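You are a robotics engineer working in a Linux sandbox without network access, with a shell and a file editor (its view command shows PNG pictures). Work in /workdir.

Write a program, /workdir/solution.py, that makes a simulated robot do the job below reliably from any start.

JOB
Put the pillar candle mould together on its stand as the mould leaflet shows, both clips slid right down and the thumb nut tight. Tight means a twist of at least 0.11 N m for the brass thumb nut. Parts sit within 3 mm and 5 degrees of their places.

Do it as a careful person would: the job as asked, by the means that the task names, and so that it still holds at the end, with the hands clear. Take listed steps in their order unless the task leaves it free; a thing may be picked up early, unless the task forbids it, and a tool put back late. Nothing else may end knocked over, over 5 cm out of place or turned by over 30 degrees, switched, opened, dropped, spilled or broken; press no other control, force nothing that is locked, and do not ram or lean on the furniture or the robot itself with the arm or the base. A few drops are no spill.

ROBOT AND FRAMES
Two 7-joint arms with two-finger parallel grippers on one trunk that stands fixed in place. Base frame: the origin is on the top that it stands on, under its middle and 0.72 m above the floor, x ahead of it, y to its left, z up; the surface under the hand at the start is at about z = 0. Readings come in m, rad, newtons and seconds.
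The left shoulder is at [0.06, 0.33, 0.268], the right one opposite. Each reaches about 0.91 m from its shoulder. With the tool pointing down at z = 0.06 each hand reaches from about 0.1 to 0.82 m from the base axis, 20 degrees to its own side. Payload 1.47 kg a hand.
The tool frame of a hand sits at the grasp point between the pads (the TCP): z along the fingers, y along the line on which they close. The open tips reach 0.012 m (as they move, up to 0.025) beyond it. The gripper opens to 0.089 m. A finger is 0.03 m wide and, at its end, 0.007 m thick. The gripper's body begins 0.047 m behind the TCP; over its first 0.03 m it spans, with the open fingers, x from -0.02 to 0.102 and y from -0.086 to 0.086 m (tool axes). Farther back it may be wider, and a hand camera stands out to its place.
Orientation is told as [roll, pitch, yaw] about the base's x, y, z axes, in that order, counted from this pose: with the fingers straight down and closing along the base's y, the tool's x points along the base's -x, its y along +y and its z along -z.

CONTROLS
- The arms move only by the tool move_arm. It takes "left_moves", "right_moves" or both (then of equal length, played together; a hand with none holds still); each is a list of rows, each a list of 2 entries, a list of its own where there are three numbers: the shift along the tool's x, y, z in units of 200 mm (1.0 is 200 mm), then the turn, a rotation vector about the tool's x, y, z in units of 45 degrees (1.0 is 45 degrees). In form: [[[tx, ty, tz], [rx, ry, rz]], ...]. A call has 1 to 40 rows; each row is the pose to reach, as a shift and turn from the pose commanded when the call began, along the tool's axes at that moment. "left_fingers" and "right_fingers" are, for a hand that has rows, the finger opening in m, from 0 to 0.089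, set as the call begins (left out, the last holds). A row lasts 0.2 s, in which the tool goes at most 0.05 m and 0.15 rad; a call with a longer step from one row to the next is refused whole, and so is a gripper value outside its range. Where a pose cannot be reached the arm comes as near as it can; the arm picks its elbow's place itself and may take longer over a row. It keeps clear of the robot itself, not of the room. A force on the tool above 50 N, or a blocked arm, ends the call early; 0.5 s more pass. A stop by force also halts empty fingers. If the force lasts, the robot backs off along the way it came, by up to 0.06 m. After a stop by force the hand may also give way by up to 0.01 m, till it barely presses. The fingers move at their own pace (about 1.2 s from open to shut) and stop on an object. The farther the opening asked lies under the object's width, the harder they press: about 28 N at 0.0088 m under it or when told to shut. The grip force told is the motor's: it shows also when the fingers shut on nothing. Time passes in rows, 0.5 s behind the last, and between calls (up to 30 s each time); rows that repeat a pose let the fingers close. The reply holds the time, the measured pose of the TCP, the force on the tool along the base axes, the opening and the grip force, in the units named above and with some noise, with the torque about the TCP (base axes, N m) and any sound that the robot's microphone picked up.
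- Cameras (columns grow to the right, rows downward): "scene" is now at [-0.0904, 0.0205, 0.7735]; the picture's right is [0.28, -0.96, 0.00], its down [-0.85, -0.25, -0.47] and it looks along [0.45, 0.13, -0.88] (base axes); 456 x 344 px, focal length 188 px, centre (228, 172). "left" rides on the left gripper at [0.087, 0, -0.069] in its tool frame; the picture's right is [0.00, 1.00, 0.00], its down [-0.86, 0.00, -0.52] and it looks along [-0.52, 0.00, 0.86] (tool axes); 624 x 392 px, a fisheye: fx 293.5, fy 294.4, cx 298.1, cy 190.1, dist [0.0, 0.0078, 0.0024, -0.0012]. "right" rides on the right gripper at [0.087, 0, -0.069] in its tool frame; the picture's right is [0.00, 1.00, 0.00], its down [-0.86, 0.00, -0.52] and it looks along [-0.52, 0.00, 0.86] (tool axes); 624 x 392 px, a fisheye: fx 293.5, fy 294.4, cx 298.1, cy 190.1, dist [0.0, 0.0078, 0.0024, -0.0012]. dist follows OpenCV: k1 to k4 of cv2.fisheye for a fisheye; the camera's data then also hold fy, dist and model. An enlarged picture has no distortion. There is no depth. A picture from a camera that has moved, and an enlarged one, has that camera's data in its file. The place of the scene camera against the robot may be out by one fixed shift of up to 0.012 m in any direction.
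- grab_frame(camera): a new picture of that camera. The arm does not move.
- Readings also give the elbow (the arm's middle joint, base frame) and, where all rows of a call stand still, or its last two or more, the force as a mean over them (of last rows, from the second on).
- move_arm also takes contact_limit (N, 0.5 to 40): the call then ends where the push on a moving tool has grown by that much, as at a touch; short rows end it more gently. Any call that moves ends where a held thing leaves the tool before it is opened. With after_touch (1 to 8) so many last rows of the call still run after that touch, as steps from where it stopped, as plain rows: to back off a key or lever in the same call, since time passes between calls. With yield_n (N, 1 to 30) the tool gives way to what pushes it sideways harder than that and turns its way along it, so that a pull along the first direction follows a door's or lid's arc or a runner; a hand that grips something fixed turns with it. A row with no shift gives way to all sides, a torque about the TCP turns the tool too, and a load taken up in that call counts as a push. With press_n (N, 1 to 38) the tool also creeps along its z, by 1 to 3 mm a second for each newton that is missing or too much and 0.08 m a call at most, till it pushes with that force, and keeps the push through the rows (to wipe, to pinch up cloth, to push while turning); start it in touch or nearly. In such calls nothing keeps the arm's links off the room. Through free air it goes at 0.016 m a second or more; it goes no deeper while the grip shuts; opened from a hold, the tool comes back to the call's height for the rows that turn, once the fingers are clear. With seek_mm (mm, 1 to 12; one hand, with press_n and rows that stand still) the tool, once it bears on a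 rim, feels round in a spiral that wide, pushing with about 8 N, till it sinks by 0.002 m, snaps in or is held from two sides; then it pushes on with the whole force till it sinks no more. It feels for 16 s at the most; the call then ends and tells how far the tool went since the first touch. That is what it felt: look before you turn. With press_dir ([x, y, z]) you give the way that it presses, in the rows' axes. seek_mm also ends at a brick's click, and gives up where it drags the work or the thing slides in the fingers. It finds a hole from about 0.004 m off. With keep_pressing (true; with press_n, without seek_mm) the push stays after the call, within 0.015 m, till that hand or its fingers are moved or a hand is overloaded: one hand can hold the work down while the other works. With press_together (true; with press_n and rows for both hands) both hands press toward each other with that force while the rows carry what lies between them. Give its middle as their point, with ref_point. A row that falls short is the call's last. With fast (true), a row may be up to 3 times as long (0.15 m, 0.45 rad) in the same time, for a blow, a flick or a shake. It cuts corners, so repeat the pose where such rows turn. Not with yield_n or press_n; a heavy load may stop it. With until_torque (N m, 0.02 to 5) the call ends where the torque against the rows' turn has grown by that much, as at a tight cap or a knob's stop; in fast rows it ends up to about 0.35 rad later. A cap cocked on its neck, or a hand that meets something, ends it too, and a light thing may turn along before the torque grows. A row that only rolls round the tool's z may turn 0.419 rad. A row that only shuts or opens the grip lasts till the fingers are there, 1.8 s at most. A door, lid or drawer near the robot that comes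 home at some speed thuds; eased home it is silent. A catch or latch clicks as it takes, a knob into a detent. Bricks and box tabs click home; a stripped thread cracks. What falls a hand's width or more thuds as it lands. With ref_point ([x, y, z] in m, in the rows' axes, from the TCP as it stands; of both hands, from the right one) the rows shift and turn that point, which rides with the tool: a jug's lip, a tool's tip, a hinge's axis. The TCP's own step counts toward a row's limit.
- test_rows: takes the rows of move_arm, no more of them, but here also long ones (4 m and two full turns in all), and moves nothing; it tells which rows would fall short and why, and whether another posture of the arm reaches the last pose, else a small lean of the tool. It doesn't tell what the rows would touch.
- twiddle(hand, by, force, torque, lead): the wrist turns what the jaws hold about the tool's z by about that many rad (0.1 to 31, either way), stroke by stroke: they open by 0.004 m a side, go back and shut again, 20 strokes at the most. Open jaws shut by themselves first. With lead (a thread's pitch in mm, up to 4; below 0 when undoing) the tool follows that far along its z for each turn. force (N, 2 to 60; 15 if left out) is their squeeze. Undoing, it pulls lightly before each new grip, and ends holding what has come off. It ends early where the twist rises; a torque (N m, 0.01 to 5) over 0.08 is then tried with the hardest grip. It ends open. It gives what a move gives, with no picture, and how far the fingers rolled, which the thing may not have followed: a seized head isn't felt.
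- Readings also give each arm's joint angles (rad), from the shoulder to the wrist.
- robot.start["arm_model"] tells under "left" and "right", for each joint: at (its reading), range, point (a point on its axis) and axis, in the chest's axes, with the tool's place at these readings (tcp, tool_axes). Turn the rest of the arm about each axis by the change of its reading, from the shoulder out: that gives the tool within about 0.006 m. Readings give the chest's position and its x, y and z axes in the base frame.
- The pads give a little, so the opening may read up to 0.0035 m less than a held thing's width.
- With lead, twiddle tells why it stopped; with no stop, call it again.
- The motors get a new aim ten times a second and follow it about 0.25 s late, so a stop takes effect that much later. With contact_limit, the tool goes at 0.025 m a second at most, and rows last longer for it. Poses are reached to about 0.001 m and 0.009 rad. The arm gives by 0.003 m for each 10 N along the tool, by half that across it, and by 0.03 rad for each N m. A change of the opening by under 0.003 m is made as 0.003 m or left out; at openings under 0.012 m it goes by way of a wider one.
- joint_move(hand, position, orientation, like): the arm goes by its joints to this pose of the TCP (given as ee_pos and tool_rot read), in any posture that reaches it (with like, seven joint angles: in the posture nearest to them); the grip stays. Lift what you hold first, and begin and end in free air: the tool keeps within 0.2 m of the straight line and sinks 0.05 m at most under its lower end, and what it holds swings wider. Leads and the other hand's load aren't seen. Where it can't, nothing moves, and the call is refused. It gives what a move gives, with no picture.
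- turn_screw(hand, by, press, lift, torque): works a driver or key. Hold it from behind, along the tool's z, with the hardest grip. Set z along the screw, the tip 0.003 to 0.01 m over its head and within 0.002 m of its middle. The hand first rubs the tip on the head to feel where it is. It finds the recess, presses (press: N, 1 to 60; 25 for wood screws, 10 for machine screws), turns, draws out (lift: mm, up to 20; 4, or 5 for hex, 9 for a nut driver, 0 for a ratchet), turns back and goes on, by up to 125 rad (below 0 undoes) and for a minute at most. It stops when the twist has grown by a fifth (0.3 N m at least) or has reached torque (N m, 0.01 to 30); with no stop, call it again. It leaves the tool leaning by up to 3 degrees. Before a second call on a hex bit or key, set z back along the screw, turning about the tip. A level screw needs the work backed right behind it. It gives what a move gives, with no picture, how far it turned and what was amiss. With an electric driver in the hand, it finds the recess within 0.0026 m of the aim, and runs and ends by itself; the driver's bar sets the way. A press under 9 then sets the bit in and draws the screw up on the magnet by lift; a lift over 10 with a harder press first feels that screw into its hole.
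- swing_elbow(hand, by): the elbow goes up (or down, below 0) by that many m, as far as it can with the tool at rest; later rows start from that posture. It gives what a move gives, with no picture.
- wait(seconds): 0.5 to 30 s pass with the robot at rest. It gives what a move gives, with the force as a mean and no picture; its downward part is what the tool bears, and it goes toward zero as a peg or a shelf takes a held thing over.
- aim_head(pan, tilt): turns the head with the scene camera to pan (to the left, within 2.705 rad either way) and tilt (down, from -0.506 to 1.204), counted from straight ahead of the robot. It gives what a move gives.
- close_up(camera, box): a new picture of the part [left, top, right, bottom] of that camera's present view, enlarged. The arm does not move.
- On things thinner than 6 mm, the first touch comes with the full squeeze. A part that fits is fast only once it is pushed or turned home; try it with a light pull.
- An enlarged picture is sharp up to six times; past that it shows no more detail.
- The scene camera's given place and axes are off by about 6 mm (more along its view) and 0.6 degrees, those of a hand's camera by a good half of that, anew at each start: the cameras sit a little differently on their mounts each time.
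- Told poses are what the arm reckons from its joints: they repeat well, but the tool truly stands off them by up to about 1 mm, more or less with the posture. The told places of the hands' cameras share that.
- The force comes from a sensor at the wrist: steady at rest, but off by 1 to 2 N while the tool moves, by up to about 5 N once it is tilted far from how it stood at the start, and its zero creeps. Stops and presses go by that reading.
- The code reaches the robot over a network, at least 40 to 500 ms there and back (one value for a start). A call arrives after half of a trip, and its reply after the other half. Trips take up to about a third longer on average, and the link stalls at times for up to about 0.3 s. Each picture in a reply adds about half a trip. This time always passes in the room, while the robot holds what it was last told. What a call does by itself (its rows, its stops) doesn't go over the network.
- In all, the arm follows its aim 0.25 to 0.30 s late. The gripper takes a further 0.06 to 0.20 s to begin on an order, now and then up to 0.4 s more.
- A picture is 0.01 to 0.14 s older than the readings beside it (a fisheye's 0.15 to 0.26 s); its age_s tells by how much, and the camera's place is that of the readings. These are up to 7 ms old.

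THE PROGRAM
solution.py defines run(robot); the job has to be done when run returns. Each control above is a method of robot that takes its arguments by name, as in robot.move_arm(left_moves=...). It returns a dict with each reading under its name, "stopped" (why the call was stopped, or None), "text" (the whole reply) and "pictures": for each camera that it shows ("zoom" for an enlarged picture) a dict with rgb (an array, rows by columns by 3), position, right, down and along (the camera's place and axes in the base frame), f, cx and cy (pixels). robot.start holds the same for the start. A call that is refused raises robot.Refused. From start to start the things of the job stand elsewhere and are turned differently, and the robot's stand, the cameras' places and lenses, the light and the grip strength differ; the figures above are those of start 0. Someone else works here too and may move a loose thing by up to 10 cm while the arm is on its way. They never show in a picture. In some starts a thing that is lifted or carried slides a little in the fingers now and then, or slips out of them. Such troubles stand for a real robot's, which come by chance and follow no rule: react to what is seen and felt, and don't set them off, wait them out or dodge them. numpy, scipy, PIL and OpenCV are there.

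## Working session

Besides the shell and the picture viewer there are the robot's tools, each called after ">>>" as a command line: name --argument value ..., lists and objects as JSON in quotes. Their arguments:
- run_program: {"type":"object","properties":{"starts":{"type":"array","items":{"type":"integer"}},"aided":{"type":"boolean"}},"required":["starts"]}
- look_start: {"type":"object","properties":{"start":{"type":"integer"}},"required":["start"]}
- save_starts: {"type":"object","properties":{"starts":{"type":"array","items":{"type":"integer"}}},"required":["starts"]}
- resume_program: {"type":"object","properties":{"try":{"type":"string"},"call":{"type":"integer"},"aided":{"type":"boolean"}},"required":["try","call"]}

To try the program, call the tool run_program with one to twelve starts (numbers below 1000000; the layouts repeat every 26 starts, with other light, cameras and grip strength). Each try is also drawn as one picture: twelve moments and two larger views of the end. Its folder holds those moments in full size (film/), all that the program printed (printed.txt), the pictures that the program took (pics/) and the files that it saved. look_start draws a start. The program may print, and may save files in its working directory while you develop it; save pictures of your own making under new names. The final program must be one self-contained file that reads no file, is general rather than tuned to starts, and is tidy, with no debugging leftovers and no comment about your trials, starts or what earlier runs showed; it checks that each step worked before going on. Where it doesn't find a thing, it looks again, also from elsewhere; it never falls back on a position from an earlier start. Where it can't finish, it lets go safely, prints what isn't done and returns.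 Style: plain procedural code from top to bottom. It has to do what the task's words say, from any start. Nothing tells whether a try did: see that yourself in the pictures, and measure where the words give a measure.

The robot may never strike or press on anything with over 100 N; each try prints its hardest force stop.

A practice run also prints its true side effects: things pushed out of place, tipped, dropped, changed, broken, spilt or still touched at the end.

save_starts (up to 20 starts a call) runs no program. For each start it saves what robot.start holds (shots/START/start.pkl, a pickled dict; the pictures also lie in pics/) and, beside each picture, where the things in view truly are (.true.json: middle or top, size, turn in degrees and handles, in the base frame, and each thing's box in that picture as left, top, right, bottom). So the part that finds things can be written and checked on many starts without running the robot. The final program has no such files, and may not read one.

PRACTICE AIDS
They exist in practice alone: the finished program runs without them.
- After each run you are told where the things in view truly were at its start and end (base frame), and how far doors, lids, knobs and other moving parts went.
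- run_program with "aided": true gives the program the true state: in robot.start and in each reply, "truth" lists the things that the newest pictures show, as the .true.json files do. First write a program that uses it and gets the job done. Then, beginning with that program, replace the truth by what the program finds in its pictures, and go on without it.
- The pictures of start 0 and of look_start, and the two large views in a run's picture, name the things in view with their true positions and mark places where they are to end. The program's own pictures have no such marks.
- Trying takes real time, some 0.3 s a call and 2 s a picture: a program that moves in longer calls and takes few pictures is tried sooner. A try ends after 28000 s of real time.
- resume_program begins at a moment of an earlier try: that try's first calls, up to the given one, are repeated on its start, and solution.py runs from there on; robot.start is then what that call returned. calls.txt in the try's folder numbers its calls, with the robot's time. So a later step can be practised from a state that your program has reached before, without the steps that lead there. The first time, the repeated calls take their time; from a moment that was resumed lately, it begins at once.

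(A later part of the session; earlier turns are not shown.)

```bash
cd /workdir && mkdir -p dev && cat > dev/lay.py <<'E'
import json,pickle,glob,numpy as np,cv2
ims=[]
for i in range(26):
    s=pickle.load(open(f'shots/{i}/start.pkl','rb'))
    th={}
    for f in glob.glob(f'shots/{i}/pics/*.true.json'):
        for t in json.load(open(f))['things']:
            th[(t['name'],tuple(t['centre']))]=t
    p=s['pictures']['scene']
    print('==',i,'L',s['left_ee_pos'],'R',s['right_ee_pos'],'cam',p['position'],p['f'],p['rgb'].shape,s.get('head pan, tilt'), s['pictures']['left']['f'],s['pictures']['left']['rgb'].shape,s['pictures']['left'].get('model'), s['chest position'])
    for k in sorted(th):
        t=th[k]; print('   ',t['name'][:22].ljust(22),t['centre'],t['size'],t['yaw'],t['tilt'])
    im=p['rgb'].copy(); cv2.putText(im,str(i),(5,25),0,1,(255,255,0),2); ims.append(cv2.resize(im,(456,344)))
ims+= [np.zeros_like(ims[0])]*2
for k in range(2):
    a=ims[k*16:(k+1)*16]
    cv2.imwrite(f'dev/sc{k}.png',np.vstack([np.hstack(a[j:j+4]) for j in range(0,len(a),4)])[:,:,::-1])
E
python3 dev/lay.py
```

```text
== 0 L [0.459, 0.0571, 0.2467] R [0.4174, -0.3334, 0.2442] cam [-0.0904  0.0205  0.7735] 188.5 (344, 456, 3) [0.286, 1.082] 293.5 (392, 624, 3) fisheye [0.0003, 0.0001, 0.2681]
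    blue mould clip        [0.296, -0.167, 0.041] [0.012, 0.019, 0.07] -87.0 0
    blue mould clip        [0.299, -0.232, 0.041] [0.012, 0.019, 0.07] -87.0 0
    brass thumb nut        [0.242, -0.261, 0.012] [0.026, 0.026, 0.012] -87.0 0
    centring bar           [0.181, -0.164, 0.011] [0.076, 0.016, 0.01] 24.0 0
    mould clip board       [0.249, -0.234, 0.012] [0.21, 0.17, 0.024] -87.0 0
    mould half             [0.175, 0.335, 0.04] [0.08, 0.027, 0.08] 83.0 0
    mould half             [0.312, 0.218, 0.046] [0.08, 0.027, 0.08] -79.0 0
    mould leaflet          [0.526, -0.309, 0.133] [0.42, 0.193, 0.265] -95.0 0
    mould shell board      [0.273, 0.2, 0.003] [0.21, 0.17, 0.006] -64.0 0
    mould stand            [0.235, -0.04, 0.066] [0.14, 0.11, 0.132] -90.0 0
    red rubber seal        [0.244, 0.215, 0.012] [0.049, 0.049, 0.012] -67.0 0
    yellow pouring collar  [0.307, 0.326, 0.016] [0.059, 0.059, 0.025] -17.0 10
== 1 L [0.3805, 0.093, 0.3136] R [0.3603, -0.2908, 0.3247] cam [-0.2156 -0.36    0.9377] 432.8 (344, 456, 3) None 293.5 (392, 624, 3) fisheye [0.0002, 0.0, 0.268]
    blue mould clip        [0.26, -0.2, 0.041] [0.012, 0.019, 0.07] -90.0 0
    blue mould clip        [0.26, -0.135, 0.041] [0.012, 0.019, 0.07] -90.0 0
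    brass thumb nut        [0.135, -0.259, 0.012] [0.026, 0.026, 0.012] 176.0 0
    centring bar           [0.179, -0.14, 0.011] [0.076, 0.016, 0.01] 103.0 0
    mould clip board       [0.21, -0.2, 0.012] [0.21, 0.17, 0.024] -90.0 0
    mould half             [0.177, 0.417, 0.046] [0.08, 0.027, 0.08] -140.0 0
    mould half             [0.245, 0.372, 0.046] [0.08, 0.027, 0.08] -88.0 0
    mould leaflet          [0.515, -0.227, 0.133] [0.42, 0.193, 0.265] -88.0 0
    mould shell board      [0.212, 0.323, 0.003] [0.21, 0.17, 0.006] -88.0 0
    mould stand            [0.185, 0.01, 0.066] [0.14, 0.11, 0.132] -90.0 0
    red rubber seal        [0.251, 0.248, 0.012] [0.049, 0.049, 0.012] 75.0 0
    yellow pouring collar  [0.137, 0.224, 0.017] [0.059, 0.059, 0.025] 115.0 12
== 2 L [0.4543, 0.0884, 0.2644] R [0.4934, -0.3525, 0.2612] cam [-0.7737  0.8429  1.3027] 472.6 (344, 456, 3) None 293.5 (392, 624, 3) fisheye [-0.0001, 0.0, 0.2679]
    blue mould clip        [0.308, -0.171, 0.041] [0.012, 0.019, 0.07] -87.0 0
    blue mould clip        [0.311, -0.236, 0.041] [0.012, 0.019, 0.07] -87.0 0
    brass thumb nut        [0.196, -0.368, 0.006] [0.026, 0.026, 0.012] 62.0 0
    centring bar           [0.218, -0.278, 0.011] [0.076, 0.016, 0.01] -53.0 0
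    mould clip board       [0.261, -0.238, 0.012] [0.21, 0.17, 0.024] -87.0 0
    mould half             [0.154, 0.185, 0.017] [0.08, 0.027, 0.08] -55.0 94
    mould half             [0.193, 0.442, 0.015] [0.08, 0.027, 0.08] 179.0 88
    mould leaflet          [0.532, -0.31, 0.133] [0.42, 0.193, 0.265] -86.0 0
    mould shell board      [0.266, 0.295, 0.003] [0.21, 0.17, 0.006] -87.0 0
    mould stand            [0.235, -0.04, 0.066] [0.14, 0.11, 0.132] -90.0 0
    red rubber seal        [0.225, 0.317, 0.012] [0.049, 0.049, 0.012] -175.0 0
    yellow pouring collar  [0.334, 0.245, 0.019] [0.059, 0.059, 0.025] 55.0 0
== 3 L [0.39, -0.0371, 0.327] R [0.4525, -0.4071, 0.2648] cam [ 0.0822 -0.856   0.6883] 452.4 (344, 456, 3) None 293.5 (392, 624, 3) fisheye [0.0001, 0.0002, 0.268]
    blue mould clip        [0.305, -0.276, 0.041] [0.012, 0.019, 0.07] -100.0 0
    blue mould clip        [0.316, -0.212, 0.041] [0.012, 0.019, 0.07] -100.0 0
    brass thumb nut        [0.164, -0.341, 0.012] [0.026, 0.026, 0.012] 159.0 0
    centring bar           [0.303, -0.354, 0.011] [0.076, 0.016, 0.01] -172.0 0
    mould clip board       [0.255, -0.268, 0.012] [0.21, 0.17, 0.024] -100.0 0
    mould half             [0.219, 0.358, 0.046] [0.08, 0.027, 0.08] -92.0 0
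    mould half             [0.293, 0.373, 0.046] [0.08, 0.027, 0.08] 59.0 0
    mould leaflet          [0.543, -0.354, 0.133] [0.42, 0.193, 0.265] -89.0 0
    mould stand            [0.235, -0.04, 0.066] [0.14, 0.11, 0.132] -90.0 0
    red rubber seal        [0.321, 0.21, 0.012] [0.049, 0.049, 0.012] -172.0 0
    yellow pouring collar  [0.171, 0.211, 0.016] [0.059, 0.059, 0.025] -16.0 10
== 4 L [0.4627, -0.0117, 0.3204] R [0.416, -0.5062, 0.3073] cam [ 0.0839 -0.818   0.7262] 462.4 (344, 456, 3) None 293.5 (392, 624, 3) fisheye [0.0001, 0.0001, 0.2679]
    blue mould clip        [0.35, -0.299, 0.041] [0.012, 0.019, 0.07] -95.0 0
    blue mould clip        [0.356, -0.235, 0.041] [0.012, 0.019, 0.07] -95.0 0
    brass thumb nut        [0.218, -0.334, 0.012] [0.026, 0.026, 0.012] -171.0 0
    centring bar           [0.364, -0.384, 0.011] [0.076, 0.016, 0.01] 75.0 0
    mould clip board       [0.3, -0.295, 0.012] [0.21, 0.17, 0.024] -95.0 0
    mould half             [0.278, 0.266, 0.046] [0.08, 0.027, 0.08] 34.0 0
    mould half             [0.384, 0.273, 0.046] [0.08, 0.027, 0.08] 47.0 0
    mould leaflet          [0.62, -0.364, 0.133] [0.42, 0.193, 0.265] -93.0 0
    mould shell board      [0.323, 0.254, 0.003] [0.21, 0.17, 0.006] -85.0 0
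    mould stand            [0.285, -0.09, 0.066] [0.14, 0.11, 0.132] -90.0 0
    red rubber seal        [0.376, 0.163, 0.012] [0.049, 0.049, 0.012] -36.0 0
    yellow pouring collar  [0.237, 0.167, 0.017] [0.059, 0.059, 0.025] -129.0 12
== 5 L [0.462, -0.0194, 0.3166] R [0.3415, -0.3512, 0.3394] cam [-0.021  -0.8     0.8017] 436.4 (344, 456, 3) None 293.5 (392, 624, 3) fisheye [0.0, 0.0, 0.2682]
    blue mould clip        [0.359, -0.249, 0.041] [0.012, 0.019, 0.07] -89.0 0
    blue mould clip        [0.36, -0.314, 0.041] [0.012, 0.019, 0.07] -89.0 0
    brass thumb nut        [0.303, -0.402, 0.012] [0.026, 0.026, 0.012] 27.0 0
    centring bar           [0.214, -0.374, 0.009] [0.076, 0.016, 0.01] -62.0 10
    mould clip board       [0.31, -0.315, 0.012] [0.21, 0.17, 0.024] -89.0 0
    mould half             [0.272, 0.294, 0.046] [0.08, 0.027, 0.08] -174.0 0
    mould half             [0.428, 0.247, 0.014] [0.08, 0.027, 0.08] 97.0 90
    mould leaflet          [0.588, -0.389, 0.133] [0.42, 0.193, 0.265] -86.0 0
    mould stand            [0.285, -0.09, 0.066] [0.14, 0.11, 0.132] -90.0 0
    red rubber seal        [0.309, 0.228, 0.012] [0.049, 0.049, 0.012] 69.0 0
    yellow pouring collar  [0.22, 0.228, 0.019] [0.059, 0.059, 0.025] 7.0 0
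== 6 L [0.4868, 0.0733, 0.3489] R [0.4468, -0.4593, 0.2612] cam [ 0.1162 -0.7363  0.7874] 472.6 (344, 456, 3) None 293.5 (392, 624, 3) fisheye [0.0001, -0.0, 0.2677]
    blue mould clip        [0.298, -0.175, 0.041] [0.012, 0.019, 0.07] -85.0 0
    blue mould clip        [0.303, -0.24, 0.041] [0.012, 0.019, 0.07] -85.0 0
    brass thumb nut        [0.187, -0.362, 0.01] [0.026, 0.026, 0.012] -70.0 20
    centring bar           [0.291, -0.333, 0.011] [0.076, 0.016, 0.01] -95.0 0
    mould clip board       [0.253, -0.244, 0.012] [0.21, 0.17, 0.024] -85.0 0
    mould half             [0.229, 0.339, 0.046] [0.08, 0.027, 0.08] 111.0 0
    mould half             [0.39, 0.37, 0.014] [0.08, 0.027, 0.08] 90.0 90
    mould leaflet          [0.521, -0.296, 0.133] [0.42, 0.193, 0.265] -78.0 0
    mould stand            [0.235, -0.04, 0.066] [0.14, 0.11, 0.132] -90.0 0
    red rubber seal        [0.303, 0.271, 0.012] [0.049, 0.049, 0.012] -71.0 0
    yellow pouring collar  [0.238, 0.222, 0.019] [0.059, 0.059, 0.025] 8.0 0
== 7 L [0.39, -0.0363, 0.3233] R [0.0683, -0.7302, 0.3016] cam [ 0.0317 -1.1261  0.8018] 430.3 (344, 456, 3) None 293.5 (392, 624, 3) fisheye [-0.0002, -0.0001, 0.2681]
    blue mould clip        [0.239, -0.571, 0.041] [0.012, 0.019, 0.07] -80.0 0
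    blue mould clip        [0.25, -0.635, 0.041] [0.012, 0.019, 0.07] -80.0 0
    brass thumb nut        [0.18, -0.703, 0.012] [0.026, 0.026, 0.012] 10.0 0
    centring bar           [0.124, -0.684, 0.011] [0.076, 0.016, 0.01] -58.0 0
    drilled craft stick    [0.27, 0.148, 0.015] [0.018, 0.114, 0.002] -90.0 0
    drilled craft stick    [0.27, 0.196, 0.015] [0.018, 0.114, 0.002] -90.0 0
    drilled craft stick    [0.27, 0.244, 0.015] [0.018, 0.114, 0.002] -90.0 0
    mould clip board       [0.201, -0.643, 0.012] [0.21, 0.17, 0.024] -80.0 0
    mould half             [0.121, 0.004, 0.046] [0.08, 0.027, 0.08] 69.0 0
    mould half             [0.262, -0.048, 0.046] [0.08, 0.027, 0.08] 0.0 0
    mould shell board      [0.197, -0.084, 0.003] [0.21, 0.17, 0.006] -95.0 0
    red rubber seal        [0.275, -0.184, 0.012] [0.049, 0.049, 0.012] 173.0 14
    stick board            [0.27, 0.22, 0.007] [0.18, 0.125, 0.014] -90.0 0
    sticky-footed wick     [0.15, 0.151, 0.037] [0.015, 0.015, 0.067] 0.0 0
    sticky-footed wick     [0.15, 0.197, 0.037] [0.015, 0.015, 0.067] 0.0 0
    yellow pouring collar  [0.14, -0.093, 0.019] [0.059, 0.059, 0.025] -126.0 0
== 8 L [0.4633, -0.0022, 0.2939] R [0.2086, -0.7019, 0.3052] cam [-0.0513  0.4566  0.961 ] 440.3 (344, 456, 3) None 293.5 (392, 624, 3) fisheye [0.0001, 0.0001, 0.268]
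    blue mould clip        [0.34, -0.239, 0.041] [0.012, 0.019, 0.07] -88.0 0
    blue mould clip        [0.342, -0.304, 0.041] [0.012, 0.019, 0.07] -88.0 0
    brass thumb nut        [0.217, -0.351, 0.012] [0.026, 0.026, 0.012] -177.0 0
    centring bar           [0.36, -0.374, 0.011] [0.076, 0.016, 0.01] 109.0 0
    mould clip board       [0.292, -0.305, 0.012] [0.21, 0.17, 0.024] -88.0 0
    mould half             [0.221, 0.287, 0.045] [0.08, 0.027, 0.08] -175.0 8
    mould half             [0.437, 0.339, 0.014] [0.08, 0.027, 0.08] 91.0 90
    mould leaflet          [0.523, -0.382, 0.133] [0.42, 0.193, 0.265] -93.0 0
    mould shell board      [0.31, 0.235, 0.003] [0.21, 0.17, 0.006] -90.0 0
    mould stand            [0.285, -0.09, 0.066] [0.14, 0.11, 0.132] -90.0 0
    red rubber seal        [0.38, 0.203, 0.012] [0.049, 0.049, 0.012] -88.0 0
    yellow pouring collar  [0.211, 0.142, 0.016] [0.059, 0.059, 0.025] 58.0 9
== 9 L [0.4628, -0.0077, 0.3194] R [0.4297, -0.4261, 0.3066] cam [ 0.1577 -0.9929  0.3206] 472.6 (344, 456, 3) None 293.5 (392, 624, 3) fisheye [-0.0, 0.0001, 0.2681]
    blue mould clip        [0.289, -0.172, 0.041] [0.012, 0.019, 0.07] -84.0 0
    blue mould clip        [0.296, -0.236, 0.041] [0.012, 0.019, 0.07] -84.0 0
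    brass thumb nut        [0.236, -0.264, 0.012] [0.026, 0.026, 0.012] 78.0 0
    centring bar           [0.294, -0.34, 0.011] [0.076, 0.016, 0.01] 57.0 0
    mould clip board       [0.247, -0.242, 0.012] [0.21, 0.17, 0.024] -84.0 0
    mould half             [0.224, 0.333, 0.046] [0.08, 0.027, 0.08] 89.0 0
    mould half             [0.388, 0.326, 0.014] [0.08, 0.027, 0.08] -36.0 90
    mould leaflet          [0.515, -0.331, 0.133] [0.42, 0.193, 0.265] -76.0 0
    mould stand            [0.235, -0.04, 0.066] [0.14, 0.11, 0.132] -90.0 0
    red rubber seal        [0.323, 0.187, 0.012] [0.049, 0.049, 0.012] 164.0 0
    yellow pouring collar  [0.166, 0.211, 0.016] [0.059, 0.059, 0.025] 19.0 10
== 10 L [0.4618, -0.0288, 0.2621] R [0.3494, -0.3499, 0.3398] cam [ 0.0434 -0.7181  0.8295] 472.6 (344, 456, 3) None 293.5 (392, 624, 3) fisheye [0.0002, -0.0001, 0.268]
    blue mould clip        [0.306, -0.262, 0.041] [0.012, 0.019, 0.07] -101.0 0
    blue mould clip        [0.319, -0.198, 0.041] [0.012, 0.019, 0.07] -101.0 0
    brass thumb nut        [0.242, -0.293, 0.012] [0.026, 0.026, 0.012] -87.0 0
    centring bar           [0.288, -0.338, 0.011] [0.076, 0.016, 0.01] -132.0 0
    mould clip board       [0.257, -0.252, 0.012] [0.21, 0.17, 0.024] -101.0 0
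    mould half             [0.191, 0.311, 0.045] [0.08, 0.027, 0.08] 6.0 8
    mould half             [0.307, 0.328, 0.046] [0.08, 0.027, 0.08] -23.0 0
    mould leaflet          [0.533, -0.355, 0.133] [0.42, 0.193, 0.265] -91.0 0
    mould stand            [0.235, -0.04, 0.066] [0.14, 0.11, 0.132] -90.0 0
    red rubber seal        [0.286, 0.195, 0.011] [0.049, 0.049, 0.012] -9.0 11
    yellow pouring collar  [0.198, 0.229, 0.019] [0.059, 0.059, 0.025] 69.0 0
== 11 L [0.4598, 0.048, 0.253] R [0.4529, -0.4532, 0.2731] cam [ 0.0962 -0.6936  0.8442] 472.6 (344, 456, 3) None 293.5 (392, 624, 3) fisheye [-0.0, -0.0001, 0.2681]
    blue mould clip        [0.297, -0.251, 0.041] [0.012, 0.019, 0.07] -92.0 0
    blue mould clip        [0.299, -0.186, 0.041] [0.012, 0.019, 0.07] -92.0 0
    brass thumb nut        [0.176, -0.276, 0.012] [0.026, 0.026, 0.012] -39.0 0
    centring bar           [0.288, -0.332, 0.011] [0.076, 0.016, 0.01] -148.0 0
    mould clip board       [0.247, -0.249, 0.012] [0.21, 0.17, 0.024] -92.0 0
    mould half             [0.192, 0.236, 0.046] [0.08, 0.027, 0.08] -66.0 0
    mould half             [0.281, 0.332, 0.046] [0.08, 0.027, 0.08] -77.0 0
    mould leaflet          [0.541, -0.297, 0.133] [0.42, 0.193, 0.265] -80.0 0
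    mould shell board      [0.259, 0.3, 0.003] [0.21, 0.17, 0.006] -94.0 0
    mould stand            [0.235, -0.04, 0.066] [0.14, 0.11, 0.132] -90.0 0
    red rubber seal        [0.358, 0.359, 0.01] [0.049, 0.049, 0.012] -123.0 10
    yellow pouring collar  [0.279, 0.22, 0.019] [0.059, 0.059, 0.025] -26.0 0
== 12 L [0.462, 0.0292, 0.2801] R [0.4431, -0.4519, 0.3488] cam [-0.5194  0.7271  0.9643] 472.6 (344, 456, 3) None 293.5 (392, 624, 3) fisheye [-0.0001, -0.0002, 0.2679]
    blue mould clip        [0.31, -0.25, 0.041] [0.012, 0.019, 0.07] -90.0 0
    blue mould clip        [0.31, -0.185, 0.041] [0.012, 0.019, 0.07] -90.0 0
    brass thumb nut        [0.197, -0.369, 0.006] [0.026, 0.026, 0.012] 45.0 0
    centring bar           [0.242, -0.169, 0.011] [0.076, 0.016, 0.01] -59.0 0
    mould clip board       [0.26, -0.25, 0.012] [0.21, 0.17, 0.024] -90.0 0
    mould half             [0.175, 0.384, 0.045] [0.08, 0.027, 0.08] 93.0 8
    mould half             [0.289, 0.324, 0.046] [0.08, 0.027, 0.08] -11.0 0
    mould leaflet          [0.565, -0.333, 0.133] [0.42, 0.193, 0.265] -87.0 0
    mould shell board      [0.247, 0.285, 0.003] [0.21, 0.17, 0.006] -87.0 0
    mould stand            [0.235, -0.04, 0.066] [0.14, 0.11, 0.132] -90.0 0
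    red rubber seal        [0.3, 0.179, 0.011] [0.049, 0.049, 0.012] 122.0 13
    yellow pouring collar  [0.173, 0.188, 0.017] [0.059, 0.059, 0.025] -25.0 12
== 13 L [0.391, 0.0287, 0.3356] R [0.3533, -0.299, 0.3332] cam [ 0.1984 -1.2469  0.5789] 472.6 (344, 456, 3) None 293.5 (392, 624, 3) fisheye [0.0, -0.0001, 0.268]
    blue mould clip        [0.301, -0.26, 0.041] [0.012, 0.019, 0.07] -95.0 0
    blue mould clip        [0.307, -0.195, 0.041] [0.012, 0.019, 0.07] -95.0 0
    brass thumb nut        [0.216, -0.307, 0.012] [0.026, 0.026, 0.012] -5.0 0
    centring bar           [0.339, -0.331, 0.01] [0.076, 0.016, 0.01] -48.0 8
    mould clip board       [0.251, -0.255, 0.012] [0.21, 0.17, 0.024] -95.0 0
    mould half             [0.209, 0.224, 0.046] [0.08, 0.027, 0.08] 159.0 0
    mould half             [0.391, 0.372, 0.014] [0.08, 0.027, 0.08] -76.0 90
    mould leaflet          [0.537, -0.276, 0.133] [0.42, 0.193, 0.265] -76.0 0
    mould shell board      [0.267, 0.297, 0.003] [0.21, 0.17, 0.006] -87.0 0
    mould stand            [0.235, -0.04, 0.066] [0.14, 0.11, 0.132] -90.0 0
    red rubber seal        [0.318, 0.222, 0.012] [0.049, 0.049, 0.012] -133.0 0
    yellow pouring collar  [0.283, 0.338, 0.019] [0.059, 0.059, 0.025] 3.0 0
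== 14 L [0.4626, -0.0276, 0.308] R [0.4644, -0.4414, 0.275] cam [-0.2266  0.6957  1.2505] 437.8 (344, 456, 3) None 293.5 (392, 624, 3) fisheye [0.0, -0.0002, 0.268]
    blue mould clip        [0.293, -0.29, 0.041] [0.012, 0.019, 0.07] -96.0 0
    blue mould clip        [0.3, -0.226, 0.041] [0.012, 0.019, 0.07] -96.0 0
    brass thumb nut        [0.235, -0.31, 0.012] [0.026, 0.026, 0.012] 160.0 0
    centring bar           [0.164, -0.263, 0.011] [0.076, 0.016, 0.01] 163.0 0
    mould clip board       [0.243, -0.285, 0.012] [0.21, 0.17, 0.024] -96.0 0
    mould half             [0.213, 0.452, 0.016] [0.08, 0.027, 0.08] 4.0 87
    mould half             [0.256, 0.239, 0.046] [0.08, 0.027, 0.08] 63.0 0
    mould leaflet          [0.494, -0.324, 0.133] [0.42, 0.193, 0.265] -100.0 0
    mould stand            [0.235, -0.04, 0.066] [0.14, 0.11, 0.132] -90.0 0
    red rubber seal        [0.17, 0.306, 0.011] [0.049, 0.049, 0.012] -65.0 12
    yellow pouring collar  [0.332, 0.207, 0.019] [0.059, 0.059, 0.025] 93.0 0
== 15 L [0.4619, -0.0271, 0.2435] R [0.3802, -0.3749, 0.3193] cam [-0.4231  0.812   1.0078] 472.6 (344, 456, 3) None 293.5 (392, 624, 3) fisheye [-0.0001, 0.0001, 0.268]
    blue mould clip        [0.304, -0.19, 0.041] [0.012, 0.019, 0.07] -86.0 0
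    blue mould clip        [0.309, -0.255, 0.041] [0.012, 0.019, 0.07] -86.0 0
    brass thumb nut        [0.218, -0.362, 0.012] [0.026, 0.026, 0.012] -75.0 0
    centring bar           [0.335, -0.369, 0.008] [0.076, 0.016, 0.01] 5.0 90
    mould clip board       [0.259, -0.258, 0.012] [0.21, 0.17, 0.024] -86.0 0
    mould half             [0.148, 0.425, 0.014] [0.08, 0.027, 0.08] -127.0 90
    mould half             [0.227, 0.242, 0.046] [0.08, 0.027, 0.08] 174.0 0
    mould leaflet          [0.537, -0.274, 0.133] [0.42, 0.193, 0.265] -86.0 0
    mould shell board      [0.26, 0.285, 0.003] [0.21, 0.17, 0.006] -90.0 0
    mould stand            [0.235, -0.04, 0.066] [0.14, 0.11, 0.132] -90.0 0
    red rubber seal        [0.298, 0.165, 0.01] [0.049, 0.049, 0.012] -150.0 9
    yellow pouring collar  [0.329, 0.242, 0.019] [0.059, 0.059, 0.025] -90.0 0
== 16 L [0.4622, 0.0195, 0.3278] R [0.444, -0.3443, 0.3012] cam [-0.5963  0.9937  1.2612] 472.6 (344, 456, 3) None 293.5 (392, 624, 3) fisheye [0.0002, 0.0001, 0.268]
    blue mould clip        [0.288, -0.18, 0.041] [0.012, 0.019, 0.07] -82.0 0
    blue mould clip        [0.297, -0.244, 0.041] [0.012, 0.019, 0.07] -82.0 0
    brass thumb nut        [0.217, -0.37, 0.01] [0.026, 0.026, 0.012] 39.0 19
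    centring bar           [0.183, -0.22, 0.011] [0.076, 0.016, 0.01] -131.0 0
    mould clip board       [0.248, -0.252, 0.012] [0.21, 0.17, 0.024] -82.0 0
    mould half             [0.24, 0.338, 0.046] [0.08, 0.027, 0.08] 5.0 0
    mould half             [0.324, 0.339, 0.046] [0.08, 0.027, 0.08] -115.0 0
    mould leaflet          [0.536, -0.348, 0.133] [0.42, 0.193, 0.265] -90.0 0
    mould stand            [0.235, -0.04, 0.066] [0.14, 0.11, 0.132] -90.0 0
    red rubber seal        [0.301, 0.199, 0.012] [0.049, 0.049, 0.012] 133.0 0
    yellow pouring collar  [0.195, 0.247, 0.019] [0.059, 0.059, 0.025] -25.0 0
== 17 L [0.4629, -0.0132, 0.2694] R [0.0685, -0.7307, 0.3505] cam [-0.2053 -1.552   0.6774] 472.6 (344, 456, 3) None 293.5 (392, 624, 3) fisheye [-0.0002, 0.0001, 0.2679]
    blue mould clip        [0.282, -0.578, 0.041] [0.012, 0.019, 0.07] -81.0 0
    blue mould clip        [0.293, -0.643, 0.041] [0.012, 0.019, 0.07] -81.0 0
    brass thumb nut        [0.184, -0.755, 0.012] [0.026, 0.026, 0.012] 50.0 0
    centring bar           [0.225, -0.61, 0.011] [0.076, 0.016, 0.01] 179.0 0
    drilled craft stick    [0.32, 0.098, 0.015] [0.018, 0.114, 0.002] -90.0 0
    drilled craft stick    [0.32, 0.146, 0.015] [0.018, 0.114, 0.002] -90.0 0
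    drilled craft stick    [0.32, 0.194, 0.015] [0.018, 0.114, 0.002] -90.0 0
    drilled craft stick    [0.32, 0.242, 0.015] [0.018, 0.114, 0.002] -90.0 0
    mould half             [0.192, -0.05, 0.046] [0.08, 0.027, 0.08] -125.0 0
    mould half             [0.316, -0.062, 0.046] [0.08, 0.027, 0.08] 171.0 0
    mould shell board      [0.266, -0.13, 0.003] [0.21, 0.17, 0.006] -92.0 0
    red rubber seal        [0.296, -0.204, 0.012] [0.049, 0.049, 0.012] 165.0 0
    stick board            [0.32, 0.17, 0.007] [0.18, 0.125, 0.014] -90.0 0
    sticky-footed wick     [0.2, 0.101, 0.037] [0.015, 0.015, 0.067] 0.0 0
    sticky-footed wick     [0.2, 0.147, 0.037] [0.015, 0.015, 0.067] 0.0 0
    yellow pouring collar  [0.172, -0.225, 0.016] [0.059, 0.059, 0.025] -56.0 10
== 18 L [0.4553, -0.0832, 0.2848] R [0.3593, -0.449, 0.3504] cam [-0.1392 -1.0367  0.9456] 472.6 (344, 456, 3) None 293.5 (392, 624, 3) fisheye [0.0002, -0.0, 0.2679]
    blue mould clip        [0.31, -0.3, 0.041] [0.012, 0.019, 0.07] -90.0 0
    blue mould clip        [0.31, -0.235, 0.041] [0.012, 0.019, 0.07] -90.0 0
    brass thumb nut        [0.203, -0.419, 0.006] [0.026, 0.026, 0.012] 50.0 0
    centring bar           [0.289, -0.366, 0.011] [0.076, 0.016, 0.01] 107.0 0
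    mould clip board       [0.26, -0.3, 0.012] [0.21, 0.17, 0.024] -90.0 0
    mould half             [0.217, 0.3, 0.046] [0.08, 0.027, 0.08] -155.0 0
    mould half             [0.329, 0.209, 0.027] [0.08, 0.027, 0.08] -12.0 90
    mould leaflet          [0.532, -0.33, 0.133] [0.42, 0.193, 0.265] -82.0 0
    mould shell board      [0.273, 0.211, 0.003] [0.21, 0.17, 0.006] -96.0 0
    mould stand            [0.235, -0.09, 0.066] [0.14, 0.11, 0.132] -90.0 0
    red rubber seal        [0.357, 0.165, 0.012] [0.049, 0.049, 0.012] -153.0 0
    yellow pouring collar  [0.226, 0.21, 0.019] [0.059, 0.059, 0.025] -96.0 0
== 19 L [0.5118, -0.0118, 0.2868] R [0.4287, -0.4172, 0.2495] cam [-0.1284 -0.9824  1.0103] 472.6 (344, 456, 3) None 293.5 (392, 624, 3) fisheye [-0.0001, 0.0, 0.2679]
    blue mould clip        [0.303, -0.247, 0.041] [0.012, 0.019, 0.07] -92.0 0
    blue mould clip        [0.305, -0.182, 0.041] [0.012, 0.019, 0.07] -92.0 0
    brass thumb nut        [0.175, -0.351, 0.011] [0.026, 0.026, 0.012] -74.0 28
    centring bar           [0.187, -0.242, 0.011] [0.076, 0.016, 0.01] -12.0 0
    mould clip board       [0.253, -0.245, 0.012] [0.21, 0.17, 0.024] -92.0 0
    mould half             [0.19, 0.373, 0.046] [0.08, 0.027, 0.08] 166.0 0
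    mould half             [0.312, 0.353, 0.046] [0.08, 0.027, 0.08] 98.0 0
    mould leaflet          [0.524, -0.317, 0.133] [0.42, 0.193, 0.265] -77.0 0
    mould stand            [0.235, -0.04, 0.066] [0.14, 0.11, 0.132] -90.0 0
    red rubber seal        [0.335, 0.217, 0.012] [0.049, 0.049, 0.012] 21.0 0
    yellow pouring collar  [0.222, 0.266, 0.019] [0.059, 0.059, 0.025] -178.0 0
== 20 L [0.3838, 0.0763, 0.3237] R [0.3667, -0.2822, 0.3292] cam [-0.063  -0.1159  1.1104] 370.2 (344, 456, 3) None 293.5 (392, 624, 3) fisheye [0.0001, -0.0, 0.2679]
    blue mould clip        [0.31, -0.25, 0.041] [0.012, 0.019, 0.07] -90.0 0
    blue mould clip        [0.31, -0.185, 0.041] [0.012, 0.019, 0.07] -90.0 0
    brass thumb nut        [0.206, -0.369, 0.006] [0.026, 0.026, 0.012] -108.0 0
    centring bar           [0.214, -0.273, 0.011] [0.076, 0.016, 0.01] 117.0 0
    mould clip board       [0.26, -0.25, 0.012] [0.21, 0.17, 0.024] -90.0 0
    mould half             [0.219, 0.126, 0.014] [0.08, 0.027, 0.08] 177.0 90
    mould half             [0.3, 0.37, 0.046] [0.08, 0.027, 0.08] 87.0 0
    mould leaflet          [0.543, -0.333, 0.133] [0.42, 0.193, 0.265] -81.0 0
    mould shell board      [0.26, 0.285, 0.003] [0.21, 0.17, 0.006] -90.0 0
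    mould stand            [0.235, -0.04, 0.066] [0.14, 0.11, 0.132] -90.0 0
    red rubber seal        [0.205, 0.37, 0.012] [0.049, 0.049, 0.012] 4.0 0
    yellow pouring collar  [0.209, 0.277, 0.019] [0.059, 0.059, 0.025] 85.0 0
== 21 L [0.4803, 0.0958, 0.2545] R [0.376, -0.2693, 0.2985] cam [-0.1566 -0.4135  0.9043] 472.6 (344, 456, 3) None 293.5 (392, 624, 3) fisheye [0.0001, -0.0001, 0.2679]
    blue mould clip        [0.288, -0.178, 0.041] [0.012, 0.019, 0.07] -83.0 0
    blue mould clip        [0.296, -0.243, 0.041] [0.012, 0.019, 0.07] -83.0 0
    brass thumb nut        [0.198, -0.34, 0.012] [0.026, 0.026, 0.012] -174.0 0
    centring bar           [0.328, -0.18, 0.009] [0.076, 0.016, 0.01] 93.0 25
    mould clip board       [0.246, -0.249, 0.012] [0.21, 0.17, 0.024] -83.0 0
    mould half             [0.2, 0.368, 0.046] [0.08, 0.027, 0.08] -164.0 0
    mould half             [0.372, 0.362, 0.014] [0.08, 0.027, 0.08] 100.0 90
    mould leaflet          [0.472, -0.279, 0.133] [0.42, 0.193, 0.265] -92.0 0
    mould shell board      [0.255, 0.278, 0.003] [0.21, 0.17, 0.006] -81.0 0
    mould stand            [0.235, -0.04, 0.066] [0.14, 0.11, 0.132] -90.0 0
    red rubber seal        [0.278, 0.25, 0.012] [0.049, 0.049, 0.012] 97.0 0
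    yellow pouring collar  [0.173, 0.198, 0.017] [0.059, 0.059, 0.025] 145.0 12
== 22 L [0.4539, 0.0889, 0.2484] R [0.3786, -0.2666, 0.3202] cam [-0.3628 -0.6198  1.1604] 472.6 (344, 456, 3) None 293.5 (392, 624, 3) fisheye [0.0001, -0.0001, 0.2679]
    blue mould clip        [0.26, -0.2, 0.041] [0.012, 0.019, 0.07] -90.0 0
    blue mould clip        [0.26, -0.135, 0.041] [0.012, 0.019, 0.07] -90.0 0
    brass thumb nut        [0.164, -0.259, 0.012] [0.026, 0.026, 0.012] 101.0 0
    centring bar           [0.262, -0.245, 0.011] [0.076, 0.016, 0.01] -178.0 0
    mould clip board       [0.21, -0.2, 0.012] [0.21, 0.17, 0.024] -90.0 0
    mould half             [0.162, 0.406, 0.046] [0.08, 0.027, 0.08] 114.0 0
    mould half             [0.346, 0.236, 0.014] [0.08, 0.027, 0.08] 99.0 90
    mould leaflet          [0.51, -0.263, 0.133] [0.42, 0.193, 0.265] -86.0 0
    mould shell board      [0.21, 0.335, 0.003] [0.21, 0.17, 0.006] -90.0 0
    mould stand            [0.185, 0.01, 0.066] [0.14, 0.11, 0.132] -90.0 0
    red rubber seal        [0.231, 0.3, 0.012] [0.049, 0.049, 0.012] -103.0 0
    yellow pouring collar  [0.112, 0.23, 0.016] [0.059, 0.059, 0.025] -114.0 8
== 23 L [0.4626, 0.0261, 0.291] R [0.4279, -0.3182, 0.2747] cam [-0.164   0.4864  0.9085] 408.5 (344, 456, 3) None 293.5 (392, 624, 3) fisheye [-0.0001, 0.0002, 0.2681]
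    blue mould clip        [0.305, -0.17, 0.041] [0.012, 0.019, 0.07] -86.0 0
    blue mould clip        [0.31, -0.235, 0.041] [0.012, 0.019, 0.07] -86.0 0
    brass thumb nut        [0.22, -0.368, 0.006] [0.026, 0.026, 0.012] 102.0 0
    centring bar           [0.258, -0.191, 0.011] [0.076, 0.016, 0.01] 88.0 0
    mould clip board       [0.26, -0.239, 0.012] [0.21, 0.17, 0.024] -86.0 0
    mould half             [0.234, 0.39, 0.046] [0.08, 0.027, 0.08] 5.0 0
    mould half             [0.392, 0.387, 0.014] [0.08, 0.027, 0.08] 65.0 90
    mould leaflet          [0.508, -0.326, 0.133] [0.42, 0.193, 0.265] -86.0 0
    mould stand            [0.235, -0.04, 0.066] [0.14, 0.11, 0.132] -90.0 0
    red rubber seal        [0.296, 0.254, 0.012] [0.049, 0.049, 0.012] -1.0 0
    yellow pouring collar  [0.171, 0.233, 0.019] [0.059, 0.059, 0.025] 166.0 0
== 24 L [0.4623, -0.0207, 0.2897] R [0.4125, -0.4906, 0.2913] cam [-0.5505  0.687   0.9243] 472.6 (344, 456, 3) None 293.5 (392, 624, 3) fisheye [0.0001, 0.0, 0.2678]
    blue mould clip        [0.3, -0.206, 0.041] [0.012, 0.019, 0.07] -90.0 0
    blue mould clip        [0.301, -0.271, 0.041] [0.012, 0.019, 0.07] -90.0 0
    brass thumb nut        [0.169, -0.316, 0.012] [0.026, 0.026, 0.012] 176.0 0
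    centring bar           [0.31, -0.36, 0.011] [0.076, 0.016, 0.01] -157.0 0
    mould clip board       [0.251, -0.271, 0.012] [0.21, 0.17, 0.024] -90.0 0
    mould half             [0.253, 0.381, 0.045] [0.08, 0.027, 0.08] 101.0 8
    mould half             [0.307, 0.336, 0.046] [0.08, 0.027, 0.08] 73.0 0
    mould leaflet          [0.471, -0.323, 0.133] [0.42, 0.193, 0.265] -88.0 0
    mould stand            [0.235, -0.04, 0.066] [0.14, 0.11, 0.132] -90.0 0
    red rubber seal        [0.332, 0.19, 0.012] [0.049, 0.049, 0.012] 47.0 0
    yellow pouring collar  [0.2, 0.227, 0.019] [0.059, 0.059, 0.025] -122.0 0
== 25 L [0.4626, 0.0044, 0.3024] R [0.3632, -0.2867, 0.3395] cam [-0.0372 -0.1713  1.0501] 411.9 (344, 456, 3) None 293.5 (392, 624, 3) fisheye [0.0, -0.0001, 0.268]
    blue mould clip        [0.306, -0.263, 0.041] [0.012, 0.019, 0.07] -100.0 0
    blue mould clip        [0.317, -0.199, 0.041] [0.012, 0.019, 0.07] -100.0 0
    brass thumb nut        [0.242, -0.286, 0.012] [0.026, 0.026, 0.012] -15.0 0
    centring bar           [0.187, -0.215, 0.011] [0.076, 0.016, 0.01] -154.0 0
    mould clip board       [0.257, -0.255, 0.012] [0.21, 0.17, 0.024] -100.0 0
    mould half             [0.218, 0.349, 0.046] [0.08, 0.027, 0.08] -26.0 0
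    mould half             [0.339, 0.338, 0.045] [0.08, 0.027, 0.08] -154.0 9
    mould leaflet          [0.505, -0.295, 0.133] [0.42, 0.193, 0.265] -93.0 0
    mould shell board      [0.267, 0.251, 0.003] [0.21, 0.17, 0.006] -87.0 0
    mould stand            [0.235, -0.04, 0.066] [0.14, 0.11, 0.132] -90.0 0
    red rubber seal        [0.359, 0.257, 0.011] [0.049, 0.049, 0.012] 10.0 11
    yellow pouring collar  [0.179, 0.215, 0.018] [0.059, 0.059, 0.025] -103.0 14
```

View /workdir/dev/sc0.png

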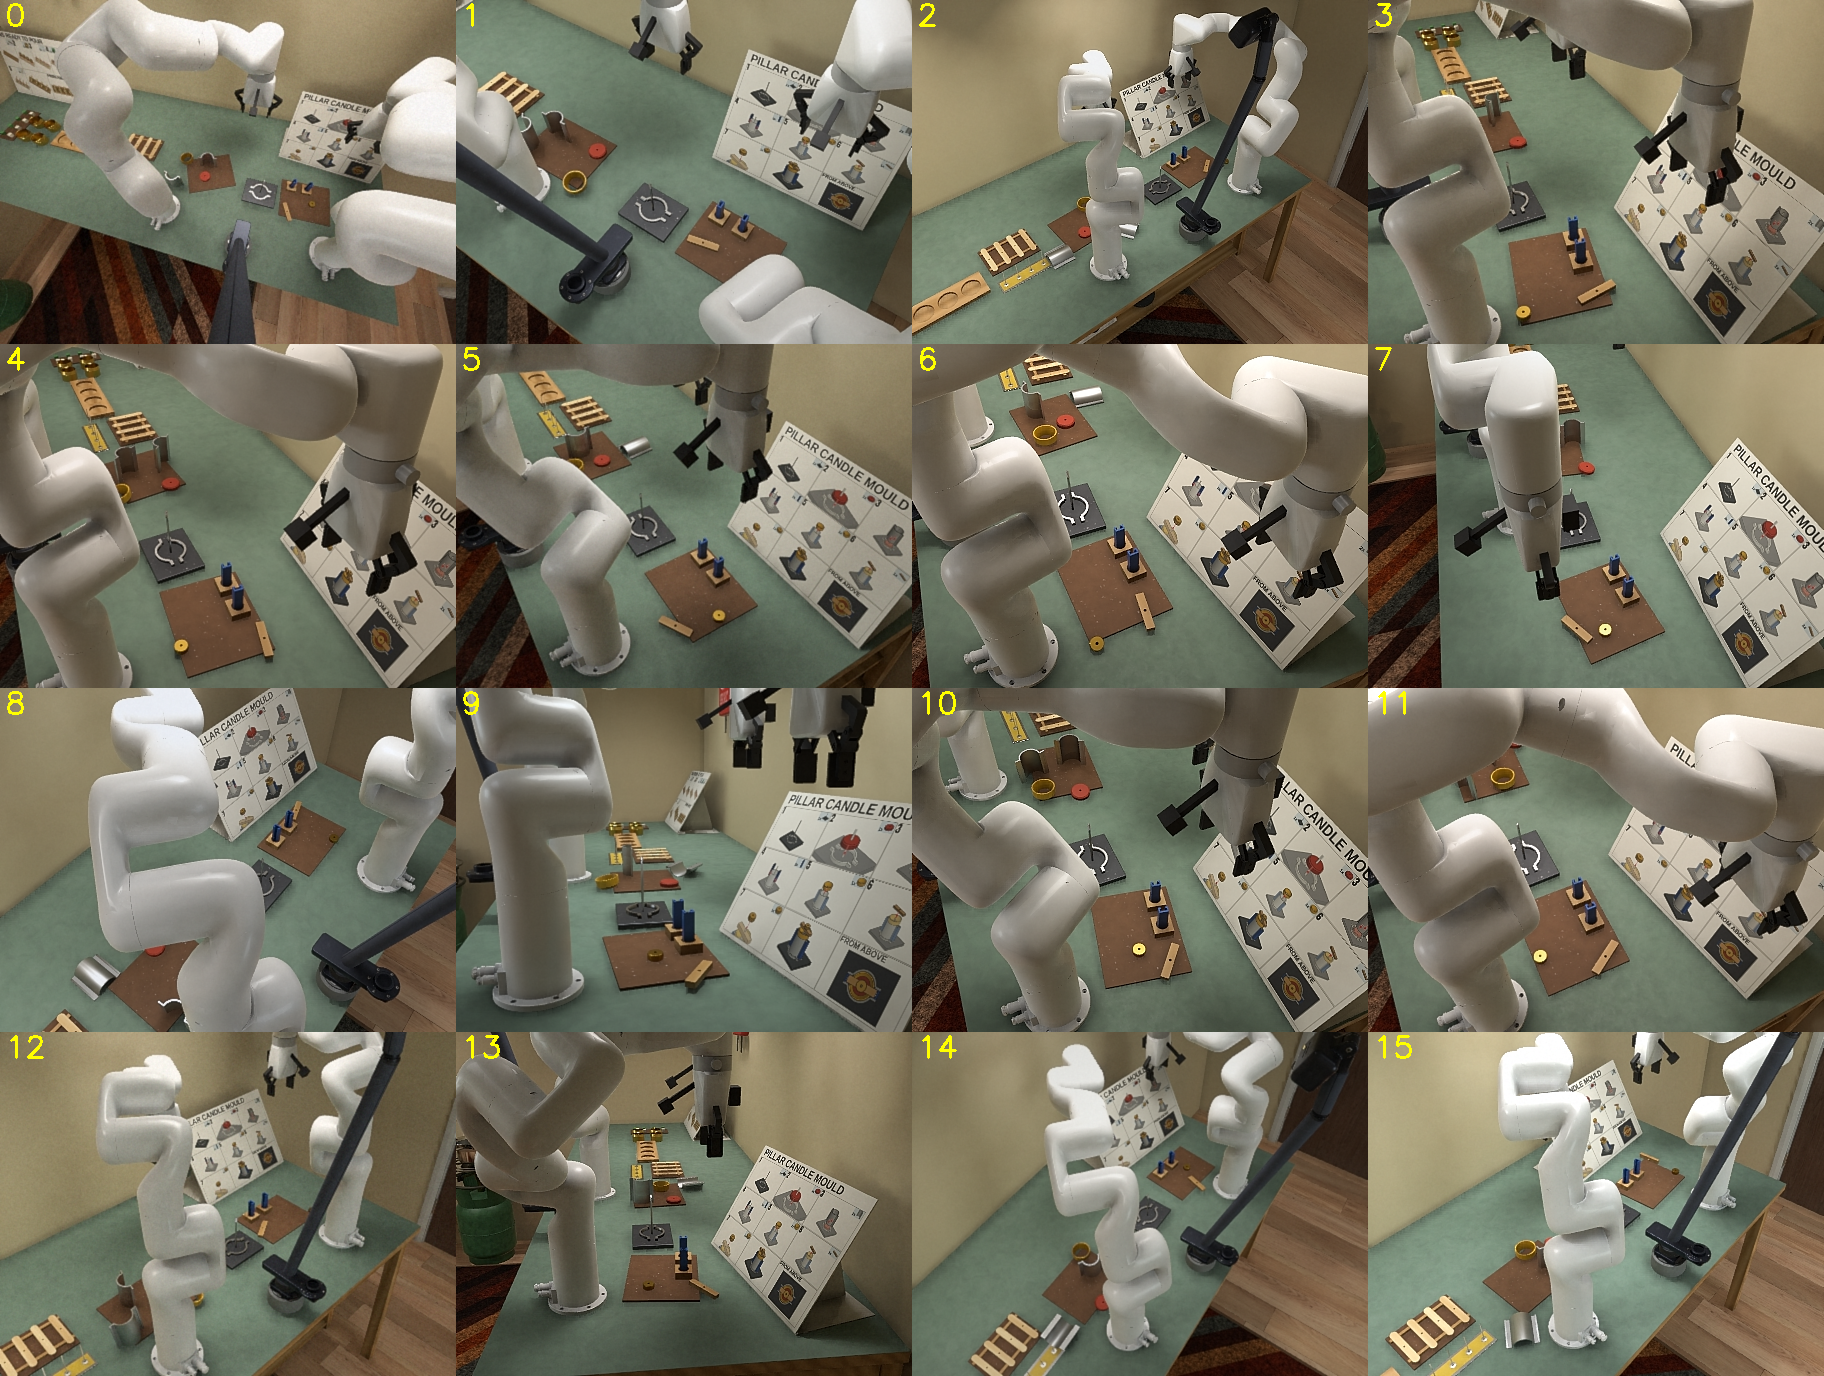

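View /workdir/dev/sc1.png

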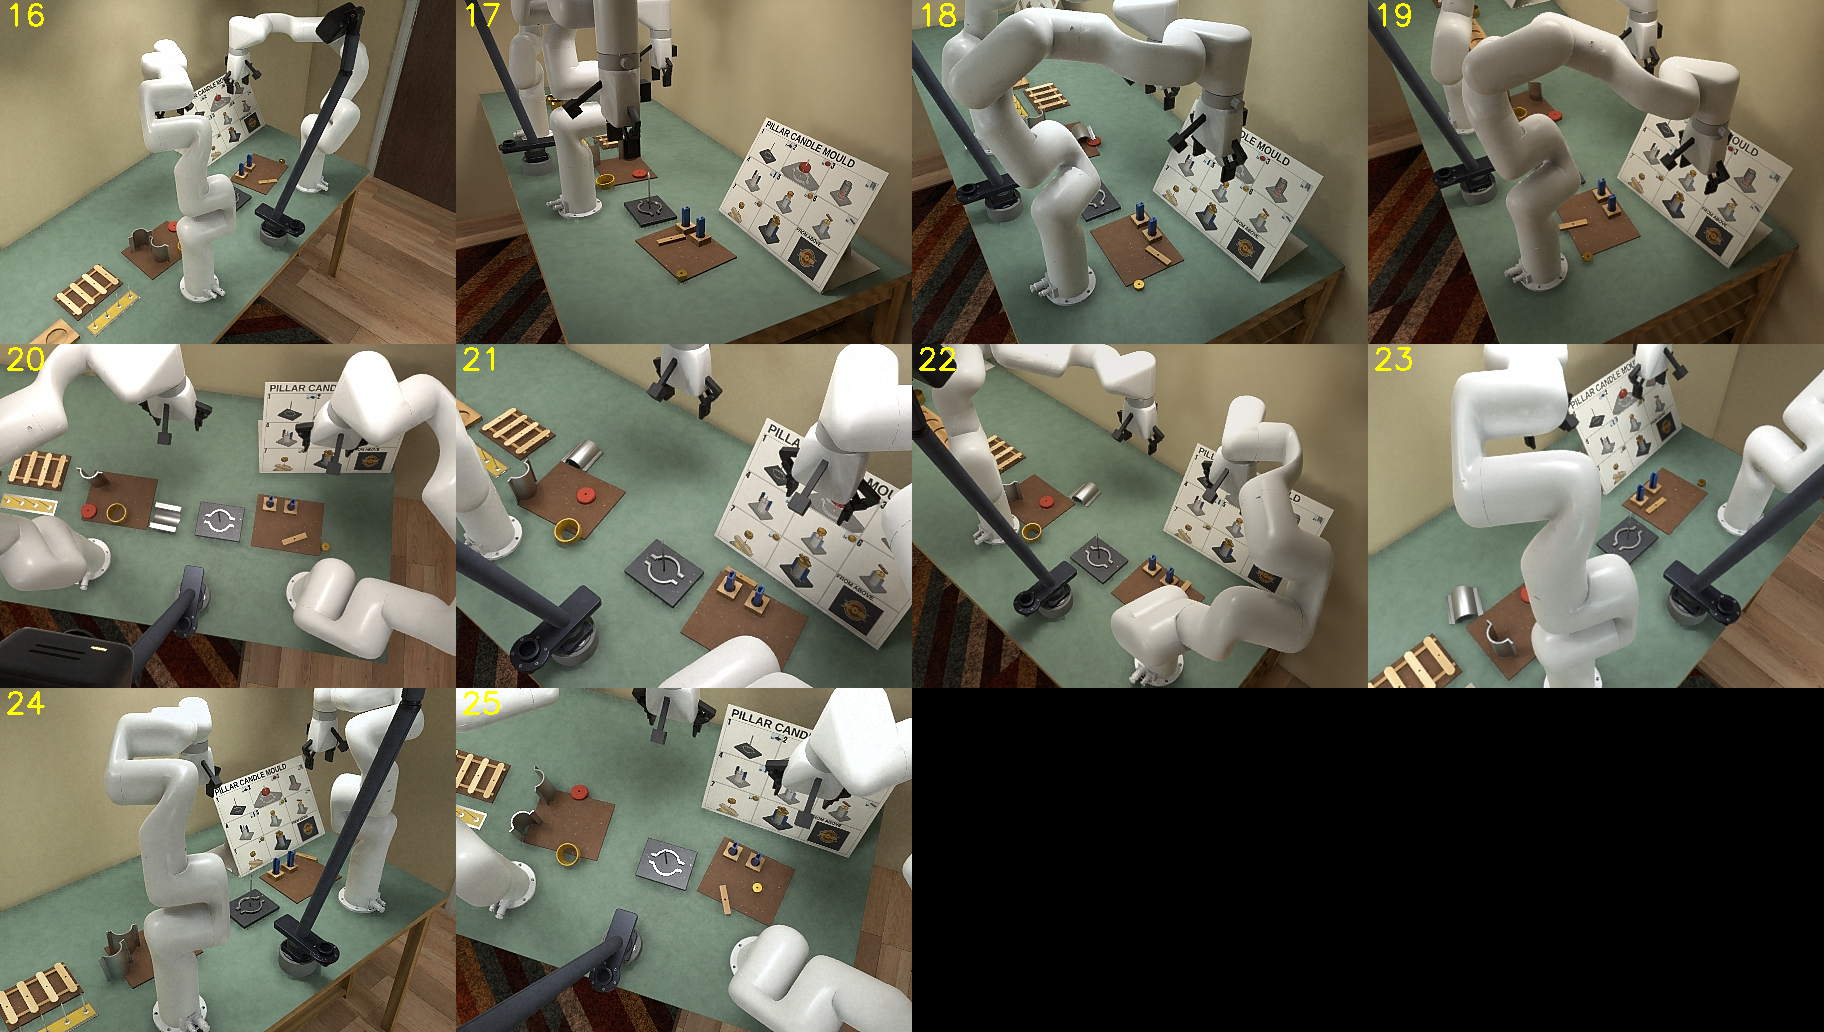

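```bash
cd /workdir && cat > dev/base0.py <<'E'
import numpy as np, cv2, pickle
from scipy.spatial.transform import Rotation as Rot
R0=np.diag([-1.,1.,-1.])
S={}
def tool(yaw=0,pitch=0,roll=0):
    return Rot.from_euler('xyz',[roll,pitch,yaw]).as_matrix()@R0
def pose(h):
    r=S['r']; return np.array(r[h+'_ee_pos']), Rot.from_euler('xyz',r[h+'_tool_rot']).as_matrix()@R0
def go(h,p,R,fingers=None,step=0.04,**kw):
    p0,Ra=pose(h)
    d=Ra.T@(np.array(p)-p0); w=Rot.from_matrix(Ra.T@R).as_rotvec()
    n=int(max(1,np.ceil(np.linalg.norm(d)/step),np.ceil(np.linalg.norm(w)/0.14)))
    rows=[[list(d*k/n/0.2),list(w*k/n/(np.pi/4))] for k in range(1,n+1)]
    a={h+'_moves':rows}
    if fingers is not None: a[h+'_fingers']=fingers
    S['r']=S['robot'].move_arm(**a,**kw)
    r=S['r']
    print(h,np.round(p,4),'->',r[h+'_ee_pos'],r[h+'_tool_rot'],r['stopped'],r[h+'_joint angles'],list(r['pictures']))
    return r
E
cat dev/base0.py > solution.py; cat >> solution.py <<'E'
def run(robot):
    S['robot']=robot; S['r']=robot.start
    r=go('right',[0.33,-0.30,0.33],tool(0,-0.5))
    print(r['text'])
    r=robot.grab_frame(camera='right')
    print(r['text'])
    for box in ([150,40,450,240],[150,140,450,340]):
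        r=robot.close_up(camera='right',box=box)
        print(r['text']); print({k:(v if k!='rgb' else v.shape) for k,v in r['pictures']['zoom'].items()})
    go('right',[0.25,-0.45,0.33],tool(0,0))
    for box in ([290,40,456,165],[290,110,456,235],[255,60,345,128],[320,75,410,143],[366,100,456,168],[255,100,345,168],[300,120,390,188],[350,140,440,208],[250,125,340,193],[290,150,380,218],[340,175,430,243]):
        r=robot.close_up(camera='scene',box=box)
    print({k:(v if k!='rgb' else v.shape) for k,v in r['pictures']['zoom'].items()})
    go('left',[0.2,0.01,0.2],tool(0,0))
    r=robot.grab_frame(camera='left')
    go('left',[0.25,0.3,0.25],tool(0,0.5))
    r=robot.grab_frame(camera='left')
    go('right',[0.22,-0.2,0.2],tool(0,0.3))
    r=robot.grab_frame(camera='right')
    print(r['truth'])
E
```

```text
(no output)
```

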